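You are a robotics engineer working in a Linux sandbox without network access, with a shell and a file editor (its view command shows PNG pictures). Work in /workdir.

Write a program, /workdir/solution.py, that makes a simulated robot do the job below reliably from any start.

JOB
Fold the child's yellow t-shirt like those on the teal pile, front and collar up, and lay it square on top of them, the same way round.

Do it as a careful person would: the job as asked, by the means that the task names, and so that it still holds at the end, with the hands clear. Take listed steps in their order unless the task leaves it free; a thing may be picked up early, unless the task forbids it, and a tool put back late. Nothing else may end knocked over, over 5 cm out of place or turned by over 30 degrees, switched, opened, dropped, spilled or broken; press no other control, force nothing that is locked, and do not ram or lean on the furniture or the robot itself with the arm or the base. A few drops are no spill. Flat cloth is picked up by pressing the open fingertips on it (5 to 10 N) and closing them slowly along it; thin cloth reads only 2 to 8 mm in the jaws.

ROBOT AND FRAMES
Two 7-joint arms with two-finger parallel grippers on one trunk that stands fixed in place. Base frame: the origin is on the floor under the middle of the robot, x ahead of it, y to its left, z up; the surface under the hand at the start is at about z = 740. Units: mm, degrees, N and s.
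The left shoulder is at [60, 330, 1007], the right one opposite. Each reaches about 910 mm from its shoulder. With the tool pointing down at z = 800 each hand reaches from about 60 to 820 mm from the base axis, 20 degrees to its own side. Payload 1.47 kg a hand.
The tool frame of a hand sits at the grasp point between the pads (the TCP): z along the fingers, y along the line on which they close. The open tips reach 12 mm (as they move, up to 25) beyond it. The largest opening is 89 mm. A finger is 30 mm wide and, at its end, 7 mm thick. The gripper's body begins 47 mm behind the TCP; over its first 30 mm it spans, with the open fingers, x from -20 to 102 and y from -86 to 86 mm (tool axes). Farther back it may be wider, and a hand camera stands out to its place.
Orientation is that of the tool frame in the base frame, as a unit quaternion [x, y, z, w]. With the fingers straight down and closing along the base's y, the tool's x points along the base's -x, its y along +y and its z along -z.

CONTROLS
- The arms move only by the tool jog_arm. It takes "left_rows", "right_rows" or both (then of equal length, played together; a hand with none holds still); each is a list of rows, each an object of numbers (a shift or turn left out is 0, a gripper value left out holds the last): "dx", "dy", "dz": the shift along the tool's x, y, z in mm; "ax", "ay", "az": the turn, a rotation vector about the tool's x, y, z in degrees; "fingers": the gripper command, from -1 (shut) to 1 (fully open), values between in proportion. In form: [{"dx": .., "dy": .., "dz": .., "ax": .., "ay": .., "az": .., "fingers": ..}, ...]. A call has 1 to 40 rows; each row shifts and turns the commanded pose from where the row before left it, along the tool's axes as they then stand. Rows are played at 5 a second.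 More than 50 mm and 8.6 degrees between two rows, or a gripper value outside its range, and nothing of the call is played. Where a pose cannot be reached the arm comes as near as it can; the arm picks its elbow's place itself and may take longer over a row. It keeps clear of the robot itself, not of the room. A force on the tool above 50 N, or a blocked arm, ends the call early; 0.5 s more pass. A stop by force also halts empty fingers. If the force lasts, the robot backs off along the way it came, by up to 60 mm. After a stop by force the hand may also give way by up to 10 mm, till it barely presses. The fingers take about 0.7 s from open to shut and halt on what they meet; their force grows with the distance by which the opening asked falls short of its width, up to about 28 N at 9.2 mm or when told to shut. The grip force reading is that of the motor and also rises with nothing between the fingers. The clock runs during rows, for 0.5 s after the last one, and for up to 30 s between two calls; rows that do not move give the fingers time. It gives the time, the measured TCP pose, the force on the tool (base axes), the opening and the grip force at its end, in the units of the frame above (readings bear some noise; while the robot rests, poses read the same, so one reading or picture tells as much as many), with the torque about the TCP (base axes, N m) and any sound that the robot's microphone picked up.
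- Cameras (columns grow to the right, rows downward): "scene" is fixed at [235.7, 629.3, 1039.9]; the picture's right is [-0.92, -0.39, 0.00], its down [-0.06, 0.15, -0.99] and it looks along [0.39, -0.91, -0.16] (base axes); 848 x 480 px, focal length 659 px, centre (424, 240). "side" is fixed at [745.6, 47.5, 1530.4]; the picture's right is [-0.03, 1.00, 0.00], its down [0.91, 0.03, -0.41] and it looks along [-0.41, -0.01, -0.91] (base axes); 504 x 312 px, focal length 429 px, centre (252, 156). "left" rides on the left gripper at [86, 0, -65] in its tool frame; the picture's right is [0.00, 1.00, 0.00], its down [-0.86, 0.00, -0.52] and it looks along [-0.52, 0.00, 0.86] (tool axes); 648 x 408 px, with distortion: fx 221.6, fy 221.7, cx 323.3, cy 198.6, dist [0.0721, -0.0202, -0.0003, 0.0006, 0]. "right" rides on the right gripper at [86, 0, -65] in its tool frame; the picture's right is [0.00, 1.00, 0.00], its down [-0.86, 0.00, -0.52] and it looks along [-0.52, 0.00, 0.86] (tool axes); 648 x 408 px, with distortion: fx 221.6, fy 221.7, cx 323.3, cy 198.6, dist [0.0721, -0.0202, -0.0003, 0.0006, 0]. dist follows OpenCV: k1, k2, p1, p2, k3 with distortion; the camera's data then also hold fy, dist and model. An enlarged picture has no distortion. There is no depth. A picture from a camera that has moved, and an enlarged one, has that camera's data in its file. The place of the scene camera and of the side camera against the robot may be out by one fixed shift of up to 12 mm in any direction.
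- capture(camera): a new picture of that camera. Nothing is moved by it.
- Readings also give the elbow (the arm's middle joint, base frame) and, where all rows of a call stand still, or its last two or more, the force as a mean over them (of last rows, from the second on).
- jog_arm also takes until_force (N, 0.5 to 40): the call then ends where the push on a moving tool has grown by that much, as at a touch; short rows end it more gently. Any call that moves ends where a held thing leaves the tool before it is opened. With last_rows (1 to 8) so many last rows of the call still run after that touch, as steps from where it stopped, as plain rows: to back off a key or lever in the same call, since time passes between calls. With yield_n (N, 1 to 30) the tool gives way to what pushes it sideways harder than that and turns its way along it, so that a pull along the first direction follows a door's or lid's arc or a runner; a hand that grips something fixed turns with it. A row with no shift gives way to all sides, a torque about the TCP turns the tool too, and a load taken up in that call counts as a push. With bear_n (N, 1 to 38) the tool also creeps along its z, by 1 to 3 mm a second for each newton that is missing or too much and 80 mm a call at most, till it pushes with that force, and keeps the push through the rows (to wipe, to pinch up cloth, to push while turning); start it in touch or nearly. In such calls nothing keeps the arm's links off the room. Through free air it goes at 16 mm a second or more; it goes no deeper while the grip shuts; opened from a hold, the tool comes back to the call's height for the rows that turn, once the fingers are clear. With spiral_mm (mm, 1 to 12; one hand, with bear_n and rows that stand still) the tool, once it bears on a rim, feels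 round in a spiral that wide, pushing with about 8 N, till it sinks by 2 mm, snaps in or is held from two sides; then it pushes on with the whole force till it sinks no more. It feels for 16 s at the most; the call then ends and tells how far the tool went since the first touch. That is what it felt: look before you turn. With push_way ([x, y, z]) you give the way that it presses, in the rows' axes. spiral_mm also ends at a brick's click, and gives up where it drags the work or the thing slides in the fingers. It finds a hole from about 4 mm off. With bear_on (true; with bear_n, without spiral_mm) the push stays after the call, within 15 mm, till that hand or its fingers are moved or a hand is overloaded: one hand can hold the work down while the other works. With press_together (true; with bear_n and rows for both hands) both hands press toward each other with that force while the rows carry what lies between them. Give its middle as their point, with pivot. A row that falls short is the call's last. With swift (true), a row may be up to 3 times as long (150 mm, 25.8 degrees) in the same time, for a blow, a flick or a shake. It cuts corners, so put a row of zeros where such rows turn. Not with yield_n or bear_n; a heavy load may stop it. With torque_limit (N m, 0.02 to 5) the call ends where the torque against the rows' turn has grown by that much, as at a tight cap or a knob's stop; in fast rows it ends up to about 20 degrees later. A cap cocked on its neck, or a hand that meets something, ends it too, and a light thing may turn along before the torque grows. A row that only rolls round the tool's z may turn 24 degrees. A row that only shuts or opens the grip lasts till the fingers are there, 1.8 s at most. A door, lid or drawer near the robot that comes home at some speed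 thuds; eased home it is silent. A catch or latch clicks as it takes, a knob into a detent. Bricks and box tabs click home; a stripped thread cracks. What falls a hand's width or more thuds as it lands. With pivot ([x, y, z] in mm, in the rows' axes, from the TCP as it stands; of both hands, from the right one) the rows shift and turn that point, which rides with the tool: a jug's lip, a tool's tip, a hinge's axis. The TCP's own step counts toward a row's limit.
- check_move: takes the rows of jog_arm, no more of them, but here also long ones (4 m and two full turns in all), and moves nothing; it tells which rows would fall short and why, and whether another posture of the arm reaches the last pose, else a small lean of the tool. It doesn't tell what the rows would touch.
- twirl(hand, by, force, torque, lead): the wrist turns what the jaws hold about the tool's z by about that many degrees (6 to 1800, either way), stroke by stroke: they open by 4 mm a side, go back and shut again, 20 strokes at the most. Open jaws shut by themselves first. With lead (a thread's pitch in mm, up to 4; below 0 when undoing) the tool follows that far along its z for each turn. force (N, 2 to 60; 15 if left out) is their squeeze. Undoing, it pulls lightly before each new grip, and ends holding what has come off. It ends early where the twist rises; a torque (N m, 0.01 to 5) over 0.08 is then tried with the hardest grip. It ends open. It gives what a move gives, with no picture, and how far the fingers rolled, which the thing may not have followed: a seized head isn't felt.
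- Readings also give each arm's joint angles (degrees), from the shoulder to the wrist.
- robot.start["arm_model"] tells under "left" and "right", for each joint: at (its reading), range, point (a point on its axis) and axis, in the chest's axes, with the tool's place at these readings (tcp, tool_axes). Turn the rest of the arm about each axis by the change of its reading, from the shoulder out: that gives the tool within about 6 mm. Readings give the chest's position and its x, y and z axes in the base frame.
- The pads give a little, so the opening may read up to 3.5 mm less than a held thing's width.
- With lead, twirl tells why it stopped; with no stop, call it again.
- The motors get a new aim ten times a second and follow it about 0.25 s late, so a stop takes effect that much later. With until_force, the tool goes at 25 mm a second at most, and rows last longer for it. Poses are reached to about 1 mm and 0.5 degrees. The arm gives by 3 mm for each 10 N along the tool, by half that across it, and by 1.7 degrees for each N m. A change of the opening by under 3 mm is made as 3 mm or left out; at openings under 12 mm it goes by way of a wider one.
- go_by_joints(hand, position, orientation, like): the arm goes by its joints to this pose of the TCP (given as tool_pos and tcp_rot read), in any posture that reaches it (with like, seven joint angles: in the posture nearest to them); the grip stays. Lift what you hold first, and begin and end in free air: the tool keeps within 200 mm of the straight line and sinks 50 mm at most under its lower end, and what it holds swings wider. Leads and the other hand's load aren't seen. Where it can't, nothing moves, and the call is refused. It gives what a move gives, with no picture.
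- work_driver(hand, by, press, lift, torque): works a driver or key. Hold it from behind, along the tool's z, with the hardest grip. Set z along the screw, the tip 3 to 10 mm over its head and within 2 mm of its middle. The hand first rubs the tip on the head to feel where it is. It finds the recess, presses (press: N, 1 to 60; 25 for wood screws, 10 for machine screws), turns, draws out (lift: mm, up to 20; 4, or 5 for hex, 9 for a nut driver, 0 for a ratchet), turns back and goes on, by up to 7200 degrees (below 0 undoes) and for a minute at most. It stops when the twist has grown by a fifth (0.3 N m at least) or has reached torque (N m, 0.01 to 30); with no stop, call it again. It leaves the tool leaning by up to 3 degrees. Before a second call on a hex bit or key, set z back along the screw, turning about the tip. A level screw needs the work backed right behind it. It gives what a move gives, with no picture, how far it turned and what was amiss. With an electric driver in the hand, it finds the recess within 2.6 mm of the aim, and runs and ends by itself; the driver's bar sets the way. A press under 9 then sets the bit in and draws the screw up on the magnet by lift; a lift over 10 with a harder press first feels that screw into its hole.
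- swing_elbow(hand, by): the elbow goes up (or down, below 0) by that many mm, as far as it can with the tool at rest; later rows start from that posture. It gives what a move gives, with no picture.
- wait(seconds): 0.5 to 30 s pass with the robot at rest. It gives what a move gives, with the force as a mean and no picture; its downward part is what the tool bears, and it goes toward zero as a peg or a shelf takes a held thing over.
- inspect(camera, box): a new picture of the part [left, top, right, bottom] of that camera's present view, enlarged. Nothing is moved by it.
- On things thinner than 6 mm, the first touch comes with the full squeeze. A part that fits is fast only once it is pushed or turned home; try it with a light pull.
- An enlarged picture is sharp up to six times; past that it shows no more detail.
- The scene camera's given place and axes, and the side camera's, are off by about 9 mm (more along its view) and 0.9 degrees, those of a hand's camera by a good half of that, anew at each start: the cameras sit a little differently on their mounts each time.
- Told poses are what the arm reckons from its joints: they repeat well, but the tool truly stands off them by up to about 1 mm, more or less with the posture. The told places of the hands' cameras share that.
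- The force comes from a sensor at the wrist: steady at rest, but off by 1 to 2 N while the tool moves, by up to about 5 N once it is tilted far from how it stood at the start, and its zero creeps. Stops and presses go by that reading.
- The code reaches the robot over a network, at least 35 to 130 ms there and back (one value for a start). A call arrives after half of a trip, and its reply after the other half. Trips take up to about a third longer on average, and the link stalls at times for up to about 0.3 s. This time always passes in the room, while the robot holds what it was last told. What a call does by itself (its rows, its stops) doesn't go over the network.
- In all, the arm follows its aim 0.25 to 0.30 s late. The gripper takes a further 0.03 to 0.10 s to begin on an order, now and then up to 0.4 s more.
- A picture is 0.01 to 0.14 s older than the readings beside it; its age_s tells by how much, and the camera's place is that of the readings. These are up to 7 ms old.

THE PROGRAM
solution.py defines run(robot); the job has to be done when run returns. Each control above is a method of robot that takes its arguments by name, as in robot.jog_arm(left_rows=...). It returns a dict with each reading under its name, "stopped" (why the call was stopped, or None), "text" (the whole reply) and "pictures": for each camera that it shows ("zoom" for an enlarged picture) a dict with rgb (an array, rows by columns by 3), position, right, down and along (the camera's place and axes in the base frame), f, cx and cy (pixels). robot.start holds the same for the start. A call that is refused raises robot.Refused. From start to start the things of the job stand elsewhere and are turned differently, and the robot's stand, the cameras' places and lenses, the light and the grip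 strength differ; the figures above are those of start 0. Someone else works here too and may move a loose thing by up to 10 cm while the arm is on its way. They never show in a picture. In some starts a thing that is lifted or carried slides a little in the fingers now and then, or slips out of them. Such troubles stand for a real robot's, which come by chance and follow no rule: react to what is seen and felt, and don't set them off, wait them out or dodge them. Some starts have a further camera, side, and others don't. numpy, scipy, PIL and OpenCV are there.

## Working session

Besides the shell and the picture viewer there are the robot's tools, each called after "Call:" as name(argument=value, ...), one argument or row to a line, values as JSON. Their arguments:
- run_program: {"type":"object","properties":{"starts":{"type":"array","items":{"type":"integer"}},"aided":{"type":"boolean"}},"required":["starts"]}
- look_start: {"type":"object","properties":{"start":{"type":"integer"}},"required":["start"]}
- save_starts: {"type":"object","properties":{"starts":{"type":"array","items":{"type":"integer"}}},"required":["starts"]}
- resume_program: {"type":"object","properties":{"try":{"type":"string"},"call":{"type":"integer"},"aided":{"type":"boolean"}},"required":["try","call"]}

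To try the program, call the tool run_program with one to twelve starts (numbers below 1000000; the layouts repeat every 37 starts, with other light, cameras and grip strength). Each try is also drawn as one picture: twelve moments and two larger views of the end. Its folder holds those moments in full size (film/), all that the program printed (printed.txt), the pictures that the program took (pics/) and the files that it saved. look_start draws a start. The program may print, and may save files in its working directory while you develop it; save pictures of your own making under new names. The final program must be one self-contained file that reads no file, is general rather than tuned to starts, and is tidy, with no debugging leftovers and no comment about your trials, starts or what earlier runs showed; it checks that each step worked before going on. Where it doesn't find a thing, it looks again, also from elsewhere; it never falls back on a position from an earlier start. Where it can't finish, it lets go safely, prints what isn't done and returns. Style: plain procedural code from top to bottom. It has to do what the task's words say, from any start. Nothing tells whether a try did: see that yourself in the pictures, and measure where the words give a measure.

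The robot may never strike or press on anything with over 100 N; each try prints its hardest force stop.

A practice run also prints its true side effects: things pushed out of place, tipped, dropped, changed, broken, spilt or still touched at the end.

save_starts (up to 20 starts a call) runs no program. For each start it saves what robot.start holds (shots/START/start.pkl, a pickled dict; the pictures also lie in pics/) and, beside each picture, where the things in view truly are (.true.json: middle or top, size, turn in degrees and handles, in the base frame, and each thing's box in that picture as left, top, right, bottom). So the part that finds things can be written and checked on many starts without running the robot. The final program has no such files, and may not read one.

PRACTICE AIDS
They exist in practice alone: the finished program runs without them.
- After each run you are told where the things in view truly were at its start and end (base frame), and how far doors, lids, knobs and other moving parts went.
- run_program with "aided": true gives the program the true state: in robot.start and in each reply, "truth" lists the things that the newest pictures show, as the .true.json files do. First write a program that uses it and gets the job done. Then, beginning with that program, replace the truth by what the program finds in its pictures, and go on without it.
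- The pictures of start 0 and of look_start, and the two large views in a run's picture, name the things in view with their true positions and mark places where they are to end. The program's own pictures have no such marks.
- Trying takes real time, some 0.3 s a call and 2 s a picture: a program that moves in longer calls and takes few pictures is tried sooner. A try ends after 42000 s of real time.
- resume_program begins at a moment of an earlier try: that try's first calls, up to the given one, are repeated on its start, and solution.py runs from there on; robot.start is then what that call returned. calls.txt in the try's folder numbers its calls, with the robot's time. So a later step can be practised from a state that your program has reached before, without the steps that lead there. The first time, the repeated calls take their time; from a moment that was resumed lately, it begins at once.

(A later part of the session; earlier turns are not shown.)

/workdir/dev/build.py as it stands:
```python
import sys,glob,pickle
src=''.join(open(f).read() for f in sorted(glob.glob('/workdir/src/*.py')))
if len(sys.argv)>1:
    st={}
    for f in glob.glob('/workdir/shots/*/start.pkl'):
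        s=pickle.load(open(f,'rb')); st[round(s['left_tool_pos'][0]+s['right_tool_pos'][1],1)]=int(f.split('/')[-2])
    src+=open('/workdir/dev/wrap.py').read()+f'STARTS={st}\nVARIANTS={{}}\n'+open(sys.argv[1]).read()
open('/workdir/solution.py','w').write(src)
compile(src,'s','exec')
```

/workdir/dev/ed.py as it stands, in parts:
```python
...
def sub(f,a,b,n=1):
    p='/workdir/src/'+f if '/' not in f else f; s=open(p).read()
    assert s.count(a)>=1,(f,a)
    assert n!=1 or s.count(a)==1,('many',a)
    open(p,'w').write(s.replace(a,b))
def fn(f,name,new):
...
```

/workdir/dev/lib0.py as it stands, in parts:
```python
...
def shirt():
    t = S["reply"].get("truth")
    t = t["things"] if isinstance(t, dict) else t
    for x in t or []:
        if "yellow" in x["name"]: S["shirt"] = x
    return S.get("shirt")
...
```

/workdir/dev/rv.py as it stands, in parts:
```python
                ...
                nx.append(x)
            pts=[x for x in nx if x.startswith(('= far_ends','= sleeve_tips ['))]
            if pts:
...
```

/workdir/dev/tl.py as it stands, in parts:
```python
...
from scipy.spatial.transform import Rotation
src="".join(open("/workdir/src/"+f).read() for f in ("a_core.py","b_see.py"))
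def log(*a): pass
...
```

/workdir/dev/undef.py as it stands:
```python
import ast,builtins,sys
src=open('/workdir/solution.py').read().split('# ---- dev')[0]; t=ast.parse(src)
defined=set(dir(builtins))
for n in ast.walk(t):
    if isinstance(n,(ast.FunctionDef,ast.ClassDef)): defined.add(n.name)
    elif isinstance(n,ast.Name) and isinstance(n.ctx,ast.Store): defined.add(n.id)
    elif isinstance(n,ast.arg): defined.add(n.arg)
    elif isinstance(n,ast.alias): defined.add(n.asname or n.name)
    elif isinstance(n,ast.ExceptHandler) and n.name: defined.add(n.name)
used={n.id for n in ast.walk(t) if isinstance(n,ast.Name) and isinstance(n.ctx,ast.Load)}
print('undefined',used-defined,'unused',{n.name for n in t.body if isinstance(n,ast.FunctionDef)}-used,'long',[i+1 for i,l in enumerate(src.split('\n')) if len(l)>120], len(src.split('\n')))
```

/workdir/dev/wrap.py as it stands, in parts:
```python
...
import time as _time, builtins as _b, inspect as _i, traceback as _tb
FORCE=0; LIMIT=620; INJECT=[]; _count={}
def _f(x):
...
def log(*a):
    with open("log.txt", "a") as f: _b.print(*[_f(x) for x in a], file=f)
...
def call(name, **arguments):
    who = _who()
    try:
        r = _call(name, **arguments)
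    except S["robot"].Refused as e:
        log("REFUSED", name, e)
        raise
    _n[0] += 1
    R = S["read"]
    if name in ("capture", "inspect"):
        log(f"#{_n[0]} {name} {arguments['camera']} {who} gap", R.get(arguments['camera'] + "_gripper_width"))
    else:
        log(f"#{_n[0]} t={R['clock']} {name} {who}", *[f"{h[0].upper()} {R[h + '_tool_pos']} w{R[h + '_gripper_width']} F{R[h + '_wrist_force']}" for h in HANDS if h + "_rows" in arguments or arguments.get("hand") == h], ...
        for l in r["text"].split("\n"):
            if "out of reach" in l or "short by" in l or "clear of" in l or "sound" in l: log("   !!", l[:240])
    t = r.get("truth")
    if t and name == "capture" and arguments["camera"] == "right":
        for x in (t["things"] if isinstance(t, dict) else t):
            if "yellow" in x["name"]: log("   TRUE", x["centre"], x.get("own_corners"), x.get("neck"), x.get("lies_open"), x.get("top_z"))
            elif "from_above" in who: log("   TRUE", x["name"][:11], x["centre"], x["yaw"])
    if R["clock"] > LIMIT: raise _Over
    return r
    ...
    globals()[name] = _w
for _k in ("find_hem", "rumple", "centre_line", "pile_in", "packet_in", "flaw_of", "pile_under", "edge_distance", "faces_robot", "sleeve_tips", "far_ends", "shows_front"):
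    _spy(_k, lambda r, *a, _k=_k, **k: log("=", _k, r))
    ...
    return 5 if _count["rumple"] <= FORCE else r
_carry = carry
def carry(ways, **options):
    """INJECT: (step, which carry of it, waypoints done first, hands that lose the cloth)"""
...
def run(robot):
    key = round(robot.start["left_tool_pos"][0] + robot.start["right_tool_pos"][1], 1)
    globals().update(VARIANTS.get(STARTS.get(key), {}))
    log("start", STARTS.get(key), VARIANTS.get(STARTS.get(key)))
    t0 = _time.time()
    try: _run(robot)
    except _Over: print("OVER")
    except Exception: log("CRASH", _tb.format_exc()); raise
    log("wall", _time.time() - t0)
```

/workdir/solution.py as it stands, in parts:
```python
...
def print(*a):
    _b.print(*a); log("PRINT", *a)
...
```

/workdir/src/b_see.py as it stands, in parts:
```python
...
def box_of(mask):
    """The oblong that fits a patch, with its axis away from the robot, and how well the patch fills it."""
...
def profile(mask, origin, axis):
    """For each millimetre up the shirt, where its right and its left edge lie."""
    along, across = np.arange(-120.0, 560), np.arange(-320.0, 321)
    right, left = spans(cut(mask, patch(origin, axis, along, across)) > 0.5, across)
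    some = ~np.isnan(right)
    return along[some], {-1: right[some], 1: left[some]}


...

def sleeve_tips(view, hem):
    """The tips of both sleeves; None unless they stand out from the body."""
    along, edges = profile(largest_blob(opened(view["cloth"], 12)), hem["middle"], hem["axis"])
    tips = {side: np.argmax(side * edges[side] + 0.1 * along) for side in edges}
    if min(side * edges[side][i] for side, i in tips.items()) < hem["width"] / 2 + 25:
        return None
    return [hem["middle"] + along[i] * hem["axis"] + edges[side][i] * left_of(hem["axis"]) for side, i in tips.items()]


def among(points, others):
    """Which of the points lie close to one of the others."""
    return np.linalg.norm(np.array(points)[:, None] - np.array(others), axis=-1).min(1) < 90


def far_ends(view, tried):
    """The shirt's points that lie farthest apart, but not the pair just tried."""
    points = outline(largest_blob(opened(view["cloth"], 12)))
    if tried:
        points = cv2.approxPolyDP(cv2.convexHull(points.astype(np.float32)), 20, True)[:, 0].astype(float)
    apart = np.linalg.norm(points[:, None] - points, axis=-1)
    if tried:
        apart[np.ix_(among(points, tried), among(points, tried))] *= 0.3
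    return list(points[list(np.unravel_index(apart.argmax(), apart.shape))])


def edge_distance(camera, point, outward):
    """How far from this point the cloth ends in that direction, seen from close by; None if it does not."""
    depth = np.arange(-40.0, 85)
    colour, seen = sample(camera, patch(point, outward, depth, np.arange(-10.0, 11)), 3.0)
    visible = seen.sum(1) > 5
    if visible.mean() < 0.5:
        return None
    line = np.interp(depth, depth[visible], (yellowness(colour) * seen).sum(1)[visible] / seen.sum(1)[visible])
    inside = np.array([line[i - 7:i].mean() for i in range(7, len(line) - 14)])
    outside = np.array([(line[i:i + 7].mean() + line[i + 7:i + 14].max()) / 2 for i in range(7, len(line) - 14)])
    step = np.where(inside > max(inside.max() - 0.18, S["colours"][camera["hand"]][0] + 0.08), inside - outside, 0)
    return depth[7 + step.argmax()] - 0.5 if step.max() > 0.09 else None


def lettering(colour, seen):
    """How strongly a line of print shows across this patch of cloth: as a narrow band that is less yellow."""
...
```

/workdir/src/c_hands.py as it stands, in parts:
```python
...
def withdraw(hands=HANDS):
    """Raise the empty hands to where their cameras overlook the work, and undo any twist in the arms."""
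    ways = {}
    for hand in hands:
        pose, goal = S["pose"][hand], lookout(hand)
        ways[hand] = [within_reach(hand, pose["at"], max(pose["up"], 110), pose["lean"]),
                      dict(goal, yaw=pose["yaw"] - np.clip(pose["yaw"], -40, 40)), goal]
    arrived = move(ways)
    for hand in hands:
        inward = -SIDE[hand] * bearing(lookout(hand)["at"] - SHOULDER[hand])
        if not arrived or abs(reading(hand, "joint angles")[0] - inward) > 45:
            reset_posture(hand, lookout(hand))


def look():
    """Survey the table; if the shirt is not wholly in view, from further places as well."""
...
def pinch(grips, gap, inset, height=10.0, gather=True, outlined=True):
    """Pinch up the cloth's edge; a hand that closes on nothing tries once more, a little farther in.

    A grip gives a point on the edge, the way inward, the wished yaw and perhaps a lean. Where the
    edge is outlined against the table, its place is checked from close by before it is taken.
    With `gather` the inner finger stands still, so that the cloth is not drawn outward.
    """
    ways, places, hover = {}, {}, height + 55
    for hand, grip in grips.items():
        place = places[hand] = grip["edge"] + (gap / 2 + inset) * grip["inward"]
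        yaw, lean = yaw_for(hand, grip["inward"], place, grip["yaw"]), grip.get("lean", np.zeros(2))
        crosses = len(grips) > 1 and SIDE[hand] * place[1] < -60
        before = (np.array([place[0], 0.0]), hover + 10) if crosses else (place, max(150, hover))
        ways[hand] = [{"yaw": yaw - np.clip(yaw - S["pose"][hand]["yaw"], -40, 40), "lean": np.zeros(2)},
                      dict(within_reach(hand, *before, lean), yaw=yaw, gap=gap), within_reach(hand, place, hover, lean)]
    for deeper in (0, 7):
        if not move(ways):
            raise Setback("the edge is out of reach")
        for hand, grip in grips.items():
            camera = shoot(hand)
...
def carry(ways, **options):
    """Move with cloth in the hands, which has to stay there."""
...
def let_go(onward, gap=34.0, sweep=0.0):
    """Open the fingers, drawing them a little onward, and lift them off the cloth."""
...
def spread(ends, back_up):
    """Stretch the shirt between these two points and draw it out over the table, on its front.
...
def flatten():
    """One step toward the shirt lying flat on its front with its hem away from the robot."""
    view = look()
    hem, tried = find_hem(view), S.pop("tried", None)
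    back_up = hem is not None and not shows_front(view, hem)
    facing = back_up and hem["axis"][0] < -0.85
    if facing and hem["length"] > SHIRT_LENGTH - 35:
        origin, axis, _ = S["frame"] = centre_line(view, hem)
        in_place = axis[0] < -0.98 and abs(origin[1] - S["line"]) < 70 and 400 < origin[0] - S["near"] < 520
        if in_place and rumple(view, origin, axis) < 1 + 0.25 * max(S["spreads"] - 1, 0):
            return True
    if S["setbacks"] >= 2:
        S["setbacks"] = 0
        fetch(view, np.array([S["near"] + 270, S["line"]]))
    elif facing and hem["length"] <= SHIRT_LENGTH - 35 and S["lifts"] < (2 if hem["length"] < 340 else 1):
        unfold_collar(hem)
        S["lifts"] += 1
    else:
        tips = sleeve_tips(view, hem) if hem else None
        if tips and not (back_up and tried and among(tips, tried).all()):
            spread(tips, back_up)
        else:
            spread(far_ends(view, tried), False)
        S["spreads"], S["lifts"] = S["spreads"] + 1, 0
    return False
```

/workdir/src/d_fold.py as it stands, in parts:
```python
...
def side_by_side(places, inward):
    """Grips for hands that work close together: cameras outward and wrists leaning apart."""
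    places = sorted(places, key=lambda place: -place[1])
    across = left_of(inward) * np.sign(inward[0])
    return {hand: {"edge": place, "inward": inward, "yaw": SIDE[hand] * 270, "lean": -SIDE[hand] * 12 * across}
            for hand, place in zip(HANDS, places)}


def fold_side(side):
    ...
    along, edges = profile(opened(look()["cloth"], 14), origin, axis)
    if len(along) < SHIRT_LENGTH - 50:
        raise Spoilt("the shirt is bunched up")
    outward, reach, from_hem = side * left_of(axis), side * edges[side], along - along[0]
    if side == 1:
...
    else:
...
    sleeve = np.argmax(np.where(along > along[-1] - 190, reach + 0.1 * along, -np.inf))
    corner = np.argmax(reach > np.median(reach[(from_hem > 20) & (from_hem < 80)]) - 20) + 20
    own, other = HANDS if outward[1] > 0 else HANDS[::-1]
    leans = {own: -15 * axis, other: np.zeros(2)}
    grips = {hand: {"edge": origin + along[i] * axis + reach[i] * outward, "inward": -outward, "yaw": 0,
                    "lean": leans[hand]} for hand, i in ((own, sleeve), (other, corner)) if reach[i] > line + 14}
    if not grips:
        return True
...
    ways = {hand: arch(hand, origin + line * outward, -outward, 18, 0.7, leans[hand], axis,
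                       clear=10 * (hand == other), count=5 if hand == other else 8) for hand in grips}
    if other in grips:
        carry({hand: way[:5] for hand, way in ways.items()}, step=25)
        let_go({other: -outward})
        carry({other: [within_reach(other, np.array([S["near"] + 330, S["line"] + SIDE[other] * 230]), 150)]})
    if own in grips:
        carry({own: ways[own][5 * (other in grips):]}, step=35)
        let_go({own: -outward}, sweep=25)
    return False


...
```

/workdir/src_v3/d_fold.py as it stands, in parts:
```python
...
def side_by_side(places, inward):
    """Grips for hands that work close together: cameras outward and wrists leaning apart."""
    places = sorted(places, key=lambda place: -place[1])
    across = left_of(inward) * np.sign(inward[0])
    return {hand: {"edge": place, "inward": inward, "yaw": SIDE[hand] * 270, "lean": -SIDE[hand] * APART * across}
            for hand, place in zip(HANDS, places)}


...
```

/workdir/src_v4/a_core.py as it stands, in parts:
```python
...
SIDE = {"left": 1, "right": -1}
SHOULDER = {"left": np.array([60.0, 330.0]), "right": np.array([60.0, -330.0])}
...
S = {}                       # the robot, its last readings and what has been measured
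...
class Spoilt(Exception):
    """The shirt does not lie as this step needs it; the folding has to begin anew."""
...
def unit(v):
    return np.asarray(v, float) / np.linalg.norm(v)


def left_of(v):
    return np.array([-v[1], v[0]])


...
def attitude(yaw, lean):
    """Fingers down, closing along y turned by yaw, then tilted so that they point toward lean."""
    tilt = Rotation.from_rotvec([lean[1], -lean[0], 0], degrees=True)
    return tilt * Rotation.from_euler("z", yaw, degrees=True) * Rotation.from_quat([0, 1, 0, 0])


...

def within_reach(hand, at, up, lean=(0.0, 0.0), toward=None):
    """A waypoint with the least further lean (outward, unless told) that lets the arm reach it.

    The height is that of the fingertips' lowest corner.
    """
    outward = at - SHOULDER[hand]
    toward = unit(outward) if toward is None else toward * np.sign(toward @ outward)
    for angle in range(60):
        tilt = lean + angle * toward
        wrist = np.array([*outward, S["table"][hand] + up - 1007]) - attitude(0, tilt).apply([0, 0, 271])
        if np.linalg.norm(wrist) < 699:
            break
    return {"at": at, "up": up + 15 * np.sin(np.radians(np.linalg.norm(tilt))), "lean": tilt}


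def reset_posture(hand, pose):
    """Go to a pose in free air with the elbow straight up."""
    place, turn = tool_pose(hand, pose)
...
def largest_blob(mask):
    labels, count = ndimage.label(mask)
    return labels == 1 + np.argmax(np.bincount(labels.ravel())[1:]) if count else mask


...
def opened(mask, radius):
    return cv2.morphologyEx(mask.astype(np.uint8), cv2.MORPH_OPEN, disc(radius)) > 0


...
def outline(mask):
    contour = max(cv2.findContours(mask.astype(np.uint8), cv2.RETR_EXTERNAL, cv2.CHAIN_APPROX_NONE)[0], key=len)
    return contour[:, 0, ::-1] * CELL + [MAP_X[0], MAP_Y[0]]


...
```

View /workdir/view/a.png

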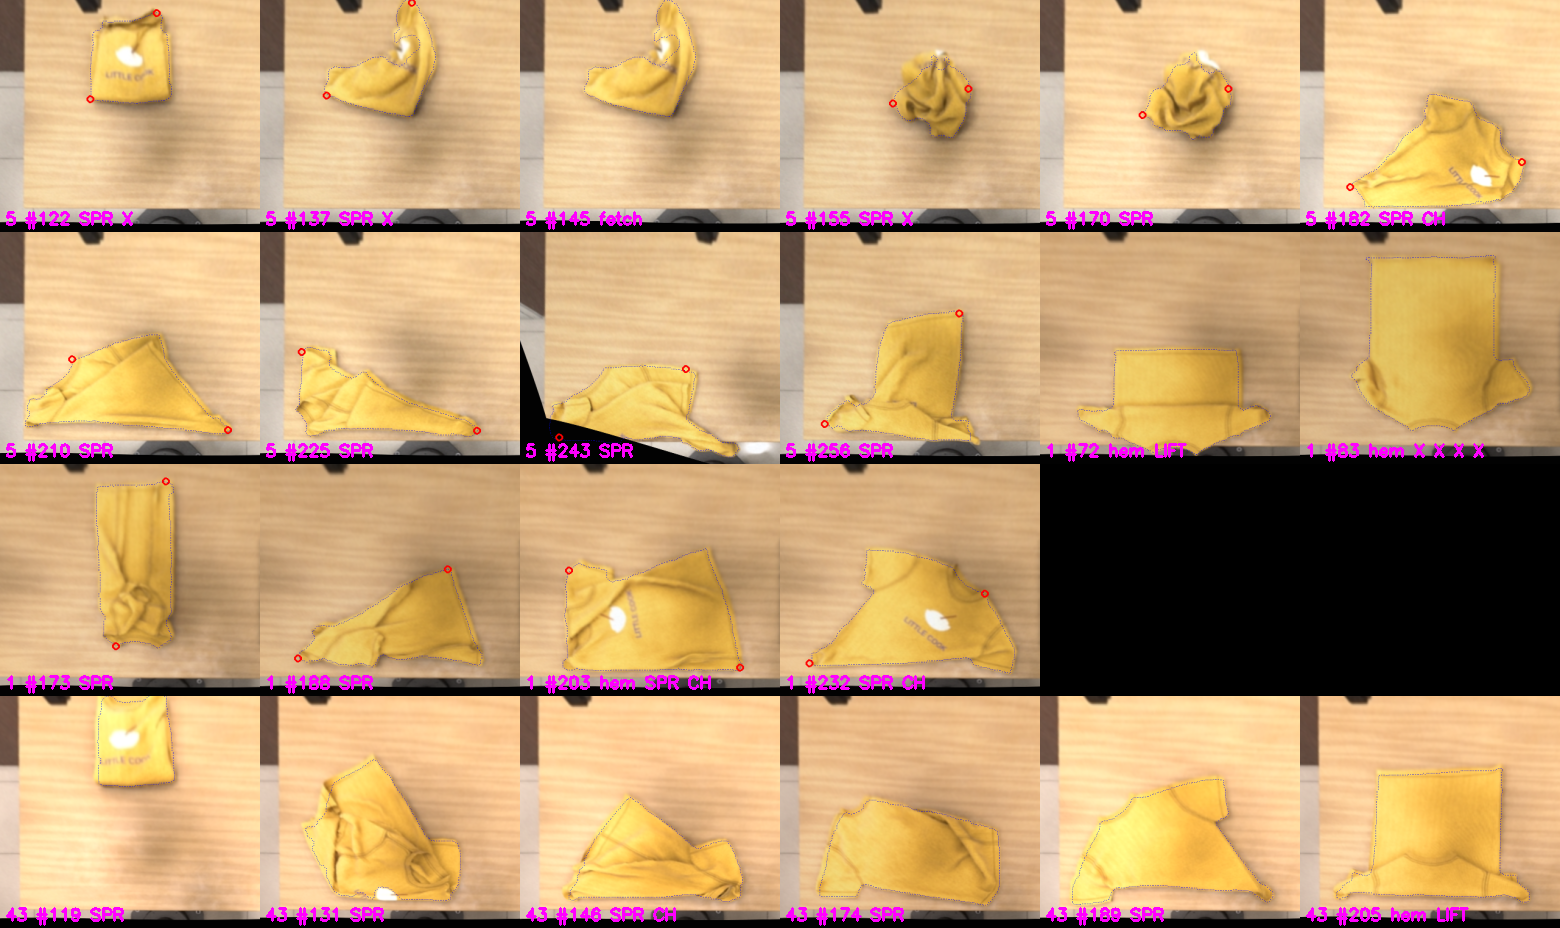

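```bash
cd /workdir && python - <<'EOF'
import sys; sys.path.insert(0,'dev')
from ed import *
fn('a_core.py','within_reach','''
def within_reach(hand, at, up, lean=(0.0, 0.0), toward=None):
    """A waypoint with the least further lean (in line with the arm, unless told) that lets the arm reach it.

    The height is that of the fingertips' lowest corner.
    """
    outward = at - SHOULDER[hand]
    toward = unit(outward) if toward is None else toward * np.sign(toward @ outward)
    if np.linalg.norm(outward) < 300:
        toward = -toward
    for angle in range(60):
        tilt = lean + angle * toward
        wrist = np.array([*outward, S["table"][hand] + up - 1007]) - attitude(0, tilt).apply([0, 0, 271])
        if 195 < np.linalg.norm(wrist) < 699:
            break
    return {"at": at, "up": up + 15 * np.sin(np.radians(np.linalg.norm(tilt))), "lean": tilt}
''')
sub('c_hands.py','- inward) > 45:','- inward) > 25:')
sub('c_hands.py','''    With `gather` the inner finger stands still, so that the cloth is not drawn outward.
    """
    ways, places, hover = {}, {}, height + 55
''','''    With `gather` the inner finger stands still, so that the cloth is not drawn outward. After a
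    setback the bite is larger.
    """
    ways, places, hover = {}, {}, height + 55
    gap, inset = gap + 6 * min(S["setbacks"], 2), inset + 4 * min(S["setbacks"], 2)
''')
sub('c_hands.py','''        crosses = len(grips) > 1''','''        if abs(yaw) > 225:   # rolled round in rows, the wrist would drag the elbow toward the other arm
            reset_posture(hand, dict(S["pose"][hand], yaw=yaw))
        crosses = len(grips) > 1''')
fn('b_see.py','sleeve_tips','''
def sleeve_tips(view, hem):
    """The tips of both sleeves; None unless they stand out from the body."""
    along, edges = profile(largest_blob(opened(view["cloth"], 12)), hem["middle"], hem["axis"])
    tips = {side: np.argmax(side * edges[side] + 0.1 * along) for side in edges}
    if min(side * edges[side][i] for side, i in tips.items()) < hem["width"] / 2 + 25:
        return None
    return [hem["middle"] + along[i] * hem["axis"] + edges[side][i] * left_of(hem["axis"]) for side, i in tips.items()]
''')
fn('b_see.py','among','')
fn('b_see.py','far_ends','''
def far_ends(view, tried):
    """Two points that are likely to be corners of the shirt.

    In a heap they lie farthest apart. In a shirt just drawn out, the trailing point is a corner, and
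    the nearer of the two ends that were held is its neighbour if those were corners as well.
    """
    points = outline(largest_blob(opened(view["cloth"], 12)))
    if not tried:
        apart = np.linalg.norm(points[:, None] - points, axis=-1)
        return list(points[list(np.unravel_index(apart.argmax(), apart.shape))])
    tail = points[points[:, 0].argmax()]
    nearer, farther = sorted([points[np.argmax(points @ [-0.5, side])] for side in (1, -1)],
                             key=lambda end: np.linalg.norm(end - tail))
    wide = np.linalg.norm(tried[0] - tried[1]) > 300 and np.linalg.norm(nearer - tail) > 190
    return [tail, nearer if wide else farther]


def ends_to_take(view, hem, tried):
    """The sleeves' tips if they show, else the hem's corners, else two far ends; not the pair just tried."""
    if hem is not None:
        for ends in (sleeve_tips(view, hem), [corner + 12 * hem["axis"] for corner in hem["corners"]]):
            if ends and not (tried and np.linalg.norm(np.array(ends)[:, None] - tried, axis=-1).min(1).max() < 90):
                return ends
    return far_ends(view, tried)
''')
sub('c_hands.py','''        tips = sleeve_tips(view, hem) if hem else None
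        if tips and not (back_up and tried and among(tips, tried).all()):
            spread(tips, back_up)
        else:
            spread(far_ends(view, tried), False)
''','''        ends = ends_to_take(view, hem, None if hem and not back_up and sleeve_tips(view, hem) else tried)
        spread(ends, back_up and np.linalg.norm(ends[0] - ends[1]) > hem["width"] + 50)
''')
fn('d_fold.py','arch','''
def arch(hand, point, inward, land, rise, lean, toward, clear=0.0, count=6, roll=0.0):
    """Waypoints that turn what the hand holds over the line through that point, rolling the fingers along."""
    start = S["pose"][hand]["at"]
    radius = max((point - start) @ inward, 15)
    return [within_reach(hand, start + radius * (1 - np.cos(angle)) * inward,
                         (rise * radius + clear) * np.sin(angle) + land * min(1, angle + 0.3),
                         lean - roll * angle / np.pi * inward, toward)
            for angle in np.linspace(0, np.pi, count + 1)[1:]]
''')
sub('d_fold.py','-SIDE[hand] * 12 * across','-SIDE[hand] * APART * across')
sub('d_fold.py','''    sleeve = np.argmax(np.where(along > along[-1] - 190, reach + 0.1 * along, -np.inf))
''','''    sleeve = np.argmax(np.where(along > along[-1] - 190, reach + 0.1 * along, -np.inf)) - 9
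''')
sub('d_fold.py','''    ways = {hand: arch(hand, origin + line * outward, -outward, 18, 0.7, leans[hand], axis,
                       clear=10 * (hand == other), count=5 if hand == other else 8) for hand in grips}
''','''    ways = {own: arch(own, origin + line * outward, -outward, 18, 0.7, leans[own], axis, count=8),
            other: arch(other, origin + (line - HEM_IN) * outward, -outward, HEM_LAND, 0.7, leans[other], axis,
                        clear=10, count=5, roll=HEM_ROLL)}
''')
sub('d_fold.py','carry({hand: way[:5] for hand, way in ways.items()}, step=25)','carry({hand: ways[hand][:5] for hand in grips}, step=25)')
sub('d_fold.py','let_go({other: -outward})','let_go({other: -outward}, sweep=HEM_SWEEP)')
W='/workdir/dev/wrap.py'
sub(W,'FORCE=0; LIMIT=620;','FORCE=0; REJECT=None; APART=12; HEM_IN=4; HEM_LAND=18; HEM_ROLL=0; HEM_SWEEP=0; LIMIT=900;')
sub(W,'"sleeve_tips", "far_ends"','"ends_to_take"')
sub(W,'''_carry = carry
''','''_flaw = flaw_of
def flaw_of(*a):
    _count["flaw"] = _count.get("flaw", 0) + 1
    return _flaw(*a) or ("forced" if REJECT == "packet" and _count["flaw"] == 1 else None)
_half = fold_in_half
def fold_in_half():
    _count["half"] = _count.get("half", 0) + 1
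    if REJECT == "strip" and _count["half"] == 1:
        box_of(look()["cloth"]); raise Spoilt("forced")
    return _half()
_carry = carry
''')
sub(W,'''    if t and name == "capture" and arguments["camera"] == "right":
''','''    if t and name == "capture" and arguments["camera"] == "scene":
        for x in (t["things"] if isinstance(t, dict) else t): log("   SCENE", str({k: v for k, v in x.items() if k != "box"})[:420])
    if t and name == "capture" and arguments["camera"] == "right":
''')
sub(W,'''    log("wall"''','''    try: call("capture", camera="scene")
    except _Over: pass
    log("wall"''')
sub(W,'''F{R[h + '_wrist_force']}"''','''F{R[h + '_wrist_force']} q{R[h + '_joint angles'][0]:.0f},{R[h + '_joint angles'][2]:.0f}"''')
EOF
sed -i "s/('= far_ends','= sleeve_tips \[')/('= far_ends','= sleeve_tips [','= ends_to_take')/" dev/rv.py
grep -n "setbacks" src/*.py; grep -n "def fold_side" -A42 src/d_fold.py
```

```text
src/c_hands.py:118:    gap, inset = gap + 6 * min(S["setbacks"], 2), inset + 4 * min(S["setbacks"], 2)
src/c_hands.py:211:    S["setbacks"] = 0
src/c_hands.py:216:            S["setbacks"] = 0
src/c_hands.py:219:            S["setbacks"] += 1
src/c_hands.py:331:    if S["setbacks"] >= 2:
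src/c_hands.py:332:        S["setbacks"] = 0
23:def fold_side(side):
24-    """Fold onto the back whatever of that side, its sleeve or its hem's corner, lies beyond the fold's line.
25-
26-    The hand of that side takes the sleeve. It waits halfway till the other arm, which reaches across
27-    to the hem's corner, is out of its way.
28-    """
29-    origin, axis, body = S["frame"]
30-    along, edges = profile(opened(look()["cloth"], 14), origin, axis)
31-    if len(along) < SHIRT_LENGTH - 50:
32-        raise Spoilt("the shirt is bunched up")
33-    outward, reach, from_hem = side * left_of(axis), side * edges[side], along - along[0]
34-    if side == 1:
35-        line = side * np.median(edges[-side][40:230]) + (body + S["size"][0]) / 2 + 4
36-    else:
37-        line = side * np.median(edges[-side][130:360]) + S["size"][0] + 3
38-    sleeve = np.argmax(np.where(along > along[-1] - 190, reach + 0.1 * along, -np.inf)) - 9
39-    corner = np.argmax(reach > np.median(reach[(from_hem > 20) & (from_hem < 80)]) - 20) + 20
40-    own, other = HANDS if outward[1] > 0 else HANDS[::-1]
41-    leans = {own: -15 * axis, other: np.zeros(2)}
42-    grips = {hand: {"edge": origin + along[i] * axis + reach[i] * outward, "inward": -outward, "yaw": 0,
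43-                    "lean": leans[hand]} for hand, i in ((own, sleeve), (other, corner)) if reach[i] > line + 14}
44-    if not grips:
45-        return True
46-    pinch(grips, gap=26, inset=3)
47-    ways = {own: arch(own, origin + line * outward, -outward, 18, 0.7, leans[own], axis, count=8),
48-            other: arch(other, origin + (line - HEM_IN) * outward, -outward, HEM_LAND, 0.7, leans[other], axis,
49-                        clear=10, count=5, roll=HEM_ROLL)}
50-    if other in grips:
51-        carry({hand: ways[hand][:5] for hand in grips}, step=25)
52-        let_go({other: -outward}, sweep=HEM_SWEEP)
53-        carry({other: [within_reach(other, np.array([S["near"] + 330, S["line"] + SIDE[other] * 230]), 150)]})
54-    if own in grips:
55-        carry({own: ways[own][5 * (other in grips):]}, step=35)
56-        let_go({own: -outward}, sweep=25)
57-    return False
58-
59-
60-def fold_in_half():
61-    """Lay the collar end of the strip over its hem end."""
62-    view = look()
63-    strip = box_of(view["cloth"])
64-    if strip["length"] < SHIRT_LENGTH - 60:
65-        return True
```

```bash
cd /workdir && cat > dev/v1.py <<'EOF'
_H=[dict(HEM_ROLL=35,HEM_LAND=12), dict(HEM_SWEEP=25,HEM_LAND=13), dict(HEM_LAND=10,HEM_IN=6)]
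_R={13:dict(REJECT="packet"),19:dict(REJECT="packet"),21:dict(REJECT="packet"),25:dict(REJECT="packet"),15:dict(REJECT="packet"),
    14:dict(REJECT="strip"),30:dict(REJECT="strip"),
    20:dict(INJECT=[("draw_onto_pile",1,3,["left"])]),
    23:dict(INJECT=[("spread",1,3,["right"]),("unfold_collar",1,2,["left"])]),
    16:dict(INJECT=[("fold_side",1,3,["right"]),("draw_onto_pile",1,4,["left","right"])]),
    17:dict(INJECT=[("hang_by",2,1,["left","right"])]),
    18:dict(INJECT=[("fold_in_half",1,3,["right"])])}
VARIANTS={s:dict(r,**_H[i%3],APART=(0,6)[i//3%2]) for i,(s,r) in enumerate(_R.items())}
EOF
python dev/build.py dev/v1.py && python dev/undef.py; python -c "
exec(open('/workdir/dev/v1.py').read())
for k,v in VARIANTS.items(): print(k,{a:b for a,b in v.items() if a!='INJECT'})
import re;s=eval(re.search('STARTS=(.*)',open('/workdir/solution.py').read())[1]);print(sorted(s.values()))"
```

```text
undefined {'HEM_SWEEP', 'HEM_ROLL', 'HEM_LAND', 'APART', 'HEM_IN'} unused {'run'} long [131, 442, 771, 772, 816, 856, 1058] 1144
13 {'REJECT': 'packet', 'HEM_ROLL': 35, 'HEM_LAND': 12, 'APART': 0}
19 {'REJECT': 'packet', 'HEM_SWEEP': 25, 'HEM_LAND': 13, 'APART': 0}
21 {'REJECT': 'packet', 'HEM_LAND': 10, 'HEM_IN': 6, 'APART': 0}
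25 {'REJECT': 'packet', 'HEM_ROLL': 35, 'HEM_LAND': 12, 'APART': 6}
15 {'REJECT': 'packet', 'HEM_SWEEP': 25, 'HEM_LAND': 13, 'APART': 6}
14 {'REJECT': 'strip', 'HEM_LAND': 10, 'HEM_IN': 6, 'APART': 6}
30 {'REJECT': 'strip', 'HEM_ROLL': 35, 'HEM_LAND': 12, 'APART': 0}
20 {'HEM_SWEEP': 25, 'HEM_LAND': 13, 'APART': 0}
23 {'HEM_LAND': 10, 'HEM_IN': 6, 'APART': 0}
16 {'HEM_ROLL': 35, 'HEM_LAND': 12, 'APART': 6}
17 {'HEM_SWEEP': 25, 'HEM_LAND': 13, 'APART': 6}
18 {'HEM_LAND': 10, 'HEM_IN': 6, 'APART': 6}
[0, 1, 2, 3, 4, 5, 6, 7, 8, 9, 10, 11, 12, 13, 14, 15, 16, 17, 18, 19, 20, 21, 22, 23, 24, 25, 26, 27, 28, 29, 30, 31, 32, 33, 34, 35, 36, 37, 38]
```

Call:
run_program(
  starts=[13,19,21,25,15,14,30,20,23,16,17,18],
  aided=true,
)

```text
start 13: the program ran to its end; ended at 905 s after 365 calls; force stops 1, the hardest at 55 N; side effects: none; picture: runs/019_start13/film.png
truly, at the start (base frame, mm): yellow t-shirt middle [474.0, -96.0, 772.0], its own corners (two of the hem, then the upper outer ends) [[395.0, -100.0, 741.0], [467.0, -91.0, 741.0], [523.0, -194.0, 741.0], [419.0, -19.0, 741.0]], the middle of its top edge [558.0, -118.0, 745.0], 20% lying open; folded teal t-shirt middle [416.0, -535.0, 779.0], turned -89.0 degrees; folded teal t-shirt middle [426.0, -530.0, 758.0], turned -91.0 degrees; linen board middle [421.0, -530.0, 744.0], turned -90.0 degrees
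truly, at the end (base frame, mm): yellow t-shirt middle [442.0, 0.0, 752.0], its own corners (two of the hem, then the upper outer ends) [[287.0, 84.0, 742.0], [592.0, 69.0, 742.0], [672.0, -38.0, 741.0], [237.0, -85.0, 756.0]], the middle of its top edge [445.0, 37.0, 747.0], 42% lying open
The shirt has to be spread again: forced.
Setback in flatten: the cloth slipped from the fingers.
Setback in flatten: the cloth slipped from the fingers.
Setback in flatten: the cloth slipped from the fingers.
OVER

start 19: the program ran to its end; ended at 902 s after 376 calls; force stops 1, the hardest at 50 N; side effects: child tee is still touched; picture: runs/019_start19/film.png
truly, at the start (base frame, mm): yellow t-shirt middle [474.0, 4.0, 772.0], its own corners (two of the hem, then the upper outer ends) [[395.0, 0.0, 741.0], [467.0, 9.0, 741.0], [523.0, -94.0, 741.0], [419.0, 81.0, 741.0]], the middle of its top edge [558.0, -18.0, 745.0], 20% lying open; folded teal t-shirt middle [416.0, -435.0, 779.0], turned -89.0 degrees; folded teal t-shirt middle [426.0, -430.0, 758.0], turned -91.0 degrees; linen board middle [421.0, -430.0, 744.0], turned -90.0 degrees
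truly, at the end (base frame, mm): yellow t-shirt middle [461.0, 13.0, 746.0], its own corners (two of the hem, then the upper outer ends) [[624.0, 125.0, 742.0], [668.0, -99.0, 741.0], [332.0, -183.0, 741.0], [435.0, 184.0, 741.0]], the middle of its top edge [281.0, 41.0, 754.0], 82% lying open; folded teal t-shirt middle [426.0, -430.0, 758.0], turned -91.0 degrees; linen board middle [421.0, -430.0, 744.0], turned -90.0 degrees; folded teal t-shirt middle [416.0, -435.0, 779.0], turned -89.0 degrees
The shirt has to be spread again: forced.
Setback in flatten: the fingers closed on nothing.
Setback in flatten: the cloth slipped from the fingers.
The shirt has to be spread again: flatten did not succeed.
OVER

start 21: the program ran to its end; ended at 901 s after 391 calls; force stops 0; side effects: linen board was pushed out of place; child tee is still touched; picture: runs/019_start21/film.png
truly, at the start (base frame, mm): yellow t-shirt middle [574.0, -96.0, 772.0], its own corners (two of the hem, then the upper outer ends) [[495.0, -100.0, 741.0], [567.0, -91.0, 741.0], [623.0, -194.0, 741.0], [519.0, -19.0, 741.0]], the middle of its top edge [658.0, -118.0, 745.0], 20% lying open; folded teal t-shirt middle [516.0, -534.0, 779.0], turned -89.0 degrees; folded teal t-shirt middle [526.0, -530.0, 758.0], turned -91.0 degrees; linen board middle [521.0, -530.0, 744.0], turned -90.0 degrees
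truly, at the end (base frame, mm): yellow t-shirt middle [380.0, -7.0, 802.0], its own corners (two of the hem, then the upper outer ends) [[470.0, 12.0, 798.0], [446.0, -64.0, 799.0], [401.0, 28.0, 803.0], [339.0, -21.0, 795.0]], the middle of its top edge [488.0, -26.0, 796.0], 24% lying open; folded teal t-shirt middle [386.0, 2.0, 779.0], turned -89.0 degrees; folded teal t-shirt middle [396.0, 6.0, 758.0], turned -92.0 degrees; linen board middle [391.0, 7.0, 744.0], turned -90.0 degrees
The shirt has to be spread again: forced.
Setback in flatten: the edge is not where it was seen.
Setback in flatten: the cloth slipped from the fingers.
Setback in flatten: the edge is not where it was seen.
Setback in flatten: the edge is not where it was seen.
OVER

start 25: the program ran to its end; ended at 904 s after 396 calls; force stops 0; side effects: linen board was pushed out of place; picture: runs/019_start25/film.png
truly, at the start (base frame, mm): yellow t-shirt middle [524.0, -46.0, 772.0], its own corners (two of the hem, then the upper outer ends) [[445.0, -50.0, 741.0], [517.0, -41.0, 741.0], [573.0, -144.0, 741.0], [469.0, 31.0, 741.0]], the middle of its top edge [608.0, -68.0, 745.0], 20% lying open; folded teal t-shirt middle [466.0, -485.0, 779.0], turned -89.0 degrees; folded teal t-shirt middle [476.0, -480.0, 758.0], turned -91.0 degrees; linen board middle [471.0, -480.0, 744.0], turned -90.0 degrees
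truly, at the end (base frame, mm): yellow t-shirt middle [607.0, 1.0, 753.0], its own corners (two of the hem, then the upper outer ends) [[688.0, 48.0, 748.0], [678.0, -29.0, 752.0], [655.0, 18.0, 752.0], [632.0, -44.0, 749.0]], the middle of its top edge [720.0, 10.0, 742.0], 28% lying open; folded teal t-shirt middle [334.0, -10.0, 779.0], turned -89.0 degrees; folded teal t-shirt middle [344.0, -6.0, 758.0], turned -91.0 degrees; linen board middle [339.0, -5.0, 744.0], turned -90.0 degrees
The shirt has to be spread again: forced.
Setback in flatten: the fingers closed on nothing.
OVER

start 15: the program ran to its end; ended at 901 s after 650 calls; force stops 0; side effects: child tee on the floor; picture: runs/019_start15/film.png
truly, at the start (base frame, mm): yellow t-shirt middle [518.0, -14.0, 772.0], its own corners (two of the hem, then the upper outer ends) [[597.0, -9.0, 741.0], [525.0, -18.0, 741.0], [469.0, 84.0, 741.0], [573.0, -91.0, 741.0]], the middle of its top edge [434.0, 8.0, 745.0], 20% lying open; folded teal t-shirt middle [466.0, -435.0, 779.0], turned -89.0 degrees; folded teal t-shirt middle [476.0, -430.0, 758.0], turned -91.0 degrees; linen board middle [471.0, -430.0, 744.0], turned -90.0 degrees
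truly, at the end (base frame, mm): yellow t-shirt middle [261.0, 33.0, 31.0], its own corners (two of the hem, then the upper outer ends) [[235.0, -33.0, 20.0], [167.0, 46.0, 53.0], [276.0, 190.0, 7.0], [311.0, -140.0, 13.0]], the middle of its top edge [296.0, 64.0, 5.0], 32% lying open; folded teal t-shirt middle [466.0, -435.0, 779.0], turned -89.0 degrees; folded teal t-shirt middle [476.0, -430.0, 758.0], turned -91.0 degrees
The shirt has to be spread again: forced.
Setback in flatten: the shirt is not in view.
Setback in flatten: the shirt is not in view.
Setback in flatten: the shirt is not in view.
Setback in flatten: the shirt is not in view.
Setback in flatten: the shirt is not in view.
Setback in flatten: the shirt is not in view.
Setback in flatten: the shirt is not in view.
Setback in flatten: the shirt is not in view.
Setback in flatten: the shirt is not in view.
Setback in flatten: the shirt is not in view.
The shirt has to be spread again: flatten did not succeed.
Setback in flatten: the shirt is not in view.
Setback in flatten: the shirt is not in view.
Setback in flatten: the shirt is not in view.
Setback in flatten: the shirt is not in view.
Setback in flatten: the shirt is not in view.
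Setback in flatten: the shirt is not in view.
Setback in flatten: the shirt is not in view.
Setback in flatten: the shirt is not in view.
Setback in flatten: the shirt is not in view.
Setback in flatten: the shirt is not in view.
Setback in flatten: the shirt is not in view.
Setback in flatten: the shirt is not in view.
Setback in flatten: the shirt is not in view.
Setback in flatten: the shirt is not in view.
The shirt has to be spread again: flatten did not succeed.
Setback in flatten: the shirt is not in view.
Setback in flatten: the shirt is not in view.
Setback in flatten: the shirt is not in view.
Setback in flatten: the shirt is not in view.
Setback in flatten: the shirt is not in view.
Setback in flatten: the shirt is not in view.
Setback in flatten: the shirt is not in view.
Setback in flatten: the shirt is not in view.
Setback in flatten: the shirt is not in view.
Setback in flatten: the shirt is not in view.
Setback in flatten: the shirt is not in view.
OVER

start 14: the program ran to its end; ended at 638 s after 298 calls; force stops 0; side effects: none; picture: runs/019_start14/film.png
truly, at the start (base frame, mm): yellow t-shirt middle [474.0, 4.0, 772.0], its own corners (two of the hem, then the upper outer ends) [[395.0, 0.0, 741.0], [467.0, 9.0, 741.0], [523.0, -94.0, 741.0], [419.0, 81.0, 741.0]], the middle of its top edge [558.0, -18.0, 745.0], 20% lying open; folded teal t-shirt middle [416.0, -435.0, 779.0], turned -89.0 degrees; folded teal t-shirt middle [426.0, -430.0, 758.0], turned -91.0 degrees; linen board middle [421.0, -430.0, 744.0], turned -90.0 degrees
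truly, at the end (base frame, mm): yellow t-shirt middle [402.0, -436.0, 804.0], its own corners (two of the hem, then the upper outer ends) [[463.0, -418.0, 801.0], [480.0, -478.0, 802.0], [423.0, -436.0, 794.0], [452.0, -381.0, 800.0]], the middle of its top edge [515.0, -453.0, 791.0], 27% lying open
The shirt has to be spread again: forced.
Setback in flatten: the cloth slipped from the fingers.
The shirt lies folded on the pile.

start 30: the program ran to its end; ended at 594 s after 285 calls; force stops 0; side effects: none; picture: runs/019_start30/film.png
truly, at the start (base frame, mm): yellow t-shirt middle [524.0, -46.0, 772.0], its own corners (two of the hem, then the upper outer ends) [[445.0, -50.0, 741.0], [517.0, -41.0, 741.0], [573.0, -144.0, 741.0], [469.0, 31.0, 741.0]], the middle of its top edge [608.0, -68.0, 745.0], 20% lying open; folded teal t-shirt middle [466.0, -485.0, 779.0], turned -89.0 degrees; folded teal t-shirt middle [476.0, -480.0, 758.0], turned -91.0 degrees; linen board middle [471.0, -480.0, 744.0], turned -90.0 degrees
truly, at the end (base frame, mm): yellow t-shirt middle [455.0, -482.0, 802.0], its own corners (two of the hem, then the upper outer ends) [[539.0, -457.0, 803.0], [519.0, -539.0, 802.0], [514.0, -451.0, 803.0], [434.0, -461.0, 807.0]], the middle of its top edge [573.0, -474.0, 787.0], 31% lying open
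The shirt has to be spread again: forced.
The shirt lies folded on the pile.

start 20: the program ran to its end; ended at 425 s after 205 calls; force stops 0; side effects: none; picture: runs/019_start20/film.png
truly, at the start (base frame, mm): yellow t-shirt middle [524.0, 4.0, 772.0], its own corners (two of the hem, then the upper outer ends) [[445.0, 0.0, 741.0], [517.0, 9.0, 741.0], [573.0, -94.0, 741.0], [469.0, 81.0, 741.0]], the middle of its top edge [608.0, -18.0, 745.0], 20% lying open; folded teal t-shirt middle [466.0, -435.0, 779.0], turned -89.0 degrees; folded teal t-shirt middle [476.0, -431.0, 758.0], turned -91.0 degrees; linen board middle [471.0, -430.0, 744.0], turned -90.0 degrees
truly, at the end (base frame, mm): yellow t-shirt middle [450.0, -430.0, 800.0], its own corners (two of the hem, then the upper outer ends) [[534.0, -397.0, 798.0], [564.0, -447.0, 800.0], [474.0, -402.0, 805.0], [486.0, -432.0, 801.0]], the middle of its top edge [553.0, -446.0, 800.0], 29% lying open
Setback in lay_on_pile: injected slip.
The shirt lies folded on the pile.

start 23: the program ran to its end; ended at 824 s after 353 calls; force stops 0; side effects: none; picture: runs/019_start23/film.png
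truly, at the start (base frame, mm): yellow t-shirt middle [524.0, 4.0, 772.0], its own corners (two of the hem, then the upper outer ends) [[445.0, 0.0, 741.0], [517.0, 9.0, 741.0], [573.0, -94.0, 741.0], [469.0, 81.0, 741.0]], the middle of its top edge [608.0, -18.0, 745.0], 20% lying open; folded teal t-shirt middle [466.0, -435.0, 779.0], turned -89.0 degrees; folded teal t-shirt middle [476.0, -430.0, 758.0], turned -91.0 degrees; linen board middle [471.0, -430.0, 744.0], turned -90.0 degrees
truly, at the end (base frame, mm): yellow t-shirt middle [460.0, -444.0, 802.0], its own corners (two of the hem, then the upper outer ends) [[545.0, -398.0, 802.0], [542.0, -503.0, 803.0], [459.0, -513.0, 806.0], [498.0, -454.0, 794.0]], the middle of its top edge [572.0, -445.0, 790.0], 30% lying open
Setback in flatten: injected slip.
Setback in flatten: injected slip.
The shirt lies folded on the pile.

start 16: the program ran to its end; ended at 905 s after 394 calls; force stops 0; side effects: none; picture: runs/019_start16/film.png
truly, at the start (base frame, mm): yellow t-shirt middle [568.0, -114.0, 772.0], its own corners (two of the hem, then the upper outer ends) [[647.0, -109.0, 741.0], [575.0, -118.0, 741.0], [519.0, -16.0, 741.0], [623.0, -191.0, 741.0]], the middle of its top edge [484.0, -92.0, 745.0], 20% lying open; folded teal t-shirt middle [516.0, -534.0, 779.0], turned -89.0 degrees; folded teal t-shirt middle [526.0, -530.0, 758.0], turned -91.0 degrees; linen board middle [521.0, -530.0, 744.0], turned -90.0 degrees
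truly, at the end (base frame, mm): yellow t-shirt middle [396.0, 43.0, 749.0], its own corners (two of the hem, then the upper outer ends) [[546.0, 15.0, 744.0], [406.0, 178.0, 751.0], [500.0, 205.0, 752.0], [328.0, -211.0, 745.0]], the middle of its top edge [467.0, -37.0, 742.0], 50% lying open
Setback in fold_side: injected slip.
Setback in fold_in_half: the edge is not where it was seen.
Setback in fold_in_half: the edge is not where it was seen.
Setback in fold_in_half: the edge is not where it was seen.
Setback in fold_in_half: the edge is not where it was seen.
The shirt has to be spread again: fold_in_half did not succeed.
Setback in flatten: the edge is not where it was seen.
Setback in flatten: the edge is not where it was seen.
Setback in flatten: the edge is not where it was seen.
Setback in flatten: the edge is not where it was seen.
The shirt has to be spread again: flatten did not succeed.
Setback in flatten: the edge is not where it was seen.
Setback in flatten: the edge is not where it was seen.
Setback in flatten: the edge is out of reach.
Setback in flatten: the edge is not where it was seen.
Setback in flatten: the edge is out of reach.
Setback in flatten: the edge is not where it was seen.
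Setback in flatten: the edge is out of reach.
Setback in flatten: the edge is not where it was seen.
Setback in flatten: the edge is out of reach.
OVER

start 17: the program ran to its end; ended at 452 s after 208 calls; force stops 0; side effects: none; picture: runs/019_start17/film.png
truly, at the start (base frame, mm): yellow t-shirt middle [518.0, -64.0, 772.0], its own corners (two of the hem, then the upper outer ends) [[597.0, -59.0, 741.0], [525.0, -68.0, 741.0], [469.0, 34.0, 741.0], [573.0, -141.0, 741.0]], the middle of its top edge [434.0, -42.0, 745.0], 20% lying open; folded teal t-shirt middle [466.0, -485.0, 779.0], turned -89.0 degrees; folded teal t-shirt middle [476.0, -480.0, 758.0], turned -91.0 degrees; linen board middle [471.0, -480.0, 744.0], turned -90.0 degrees
truly, at the end (base frame, mm): yellow t-shirt middle [450.0, -484.0, 803.0], its own corners (two of the hem, then the upper outer ends) [[528.0, -439.0, 802.0], [537.0, -506.0, 801.0], [490.0, -452.0, 814.0], [481.0, -513.0, 799.0]], the middle of its top edge [556.0, -480.0, 791.0], 27% lying open
Setback in flatten: injected slip.
The shirt lies folded on the pile.

start 18: the program ran to its end; ended at 903 s after 364 calls; force stops 0; side effects: none; picture: runs/019_start18/film.png
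truly, at the start (base frame, mm): yellow t-shirt middle [468.0, -114.0, 772.0], its own corners (two of the hem, then the upper outer ends) [[547.0, -109.0, 741.0], [475.0, -118.0, 741.0], [419.0, -16.0, 741.0], [523.0, -191.0, 741.0]], the middle of its top edge [384.0, -92.0, 745.0], 20% lying open; folded teal t-shirt middle [416.0, -535.0, 779.0], turned -89.0 degrees; folded teal t-shirt middle [426.0, -530.0, 758.0], turned -91.0 degrees; linen board middle [421.0, -530.0, 744.0], turned -90.0 degrees
truly, at the end (base frame, mm): yellow t-shirt middle [446.0, -3.0, 743.0], its own corners (two of the hem, then the upper outer ends) [[666.0, 160.0, 742.0], [670.0, -161.0, 742.0], [347.0, -245.0, 752.0], [334.0, 234.0, 752.0]], the middle of its top edge [252.0, -9.0, 742.0], 98% lying open; folded teal t-shirt middle [426.0, -530.0, 758.0], turned -91.0 degrees; folded teal t-shirt middle [416.0, -535.0, 779.0], turned -89.0 degrees; linen board middle [421.0, -530.0, 744.0], turned -90.0 degrees
Setback in fold_in_half: injected slip.
Setback in fold_in_half: the edge is not where it was seen.
Setback in fold_in_half: the edge is not where it was seen.
Setback in fold_in_half: the edge is not where it was seen.
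The shirt has to be spread again: fold_in_half did not succeed.
OVER
```

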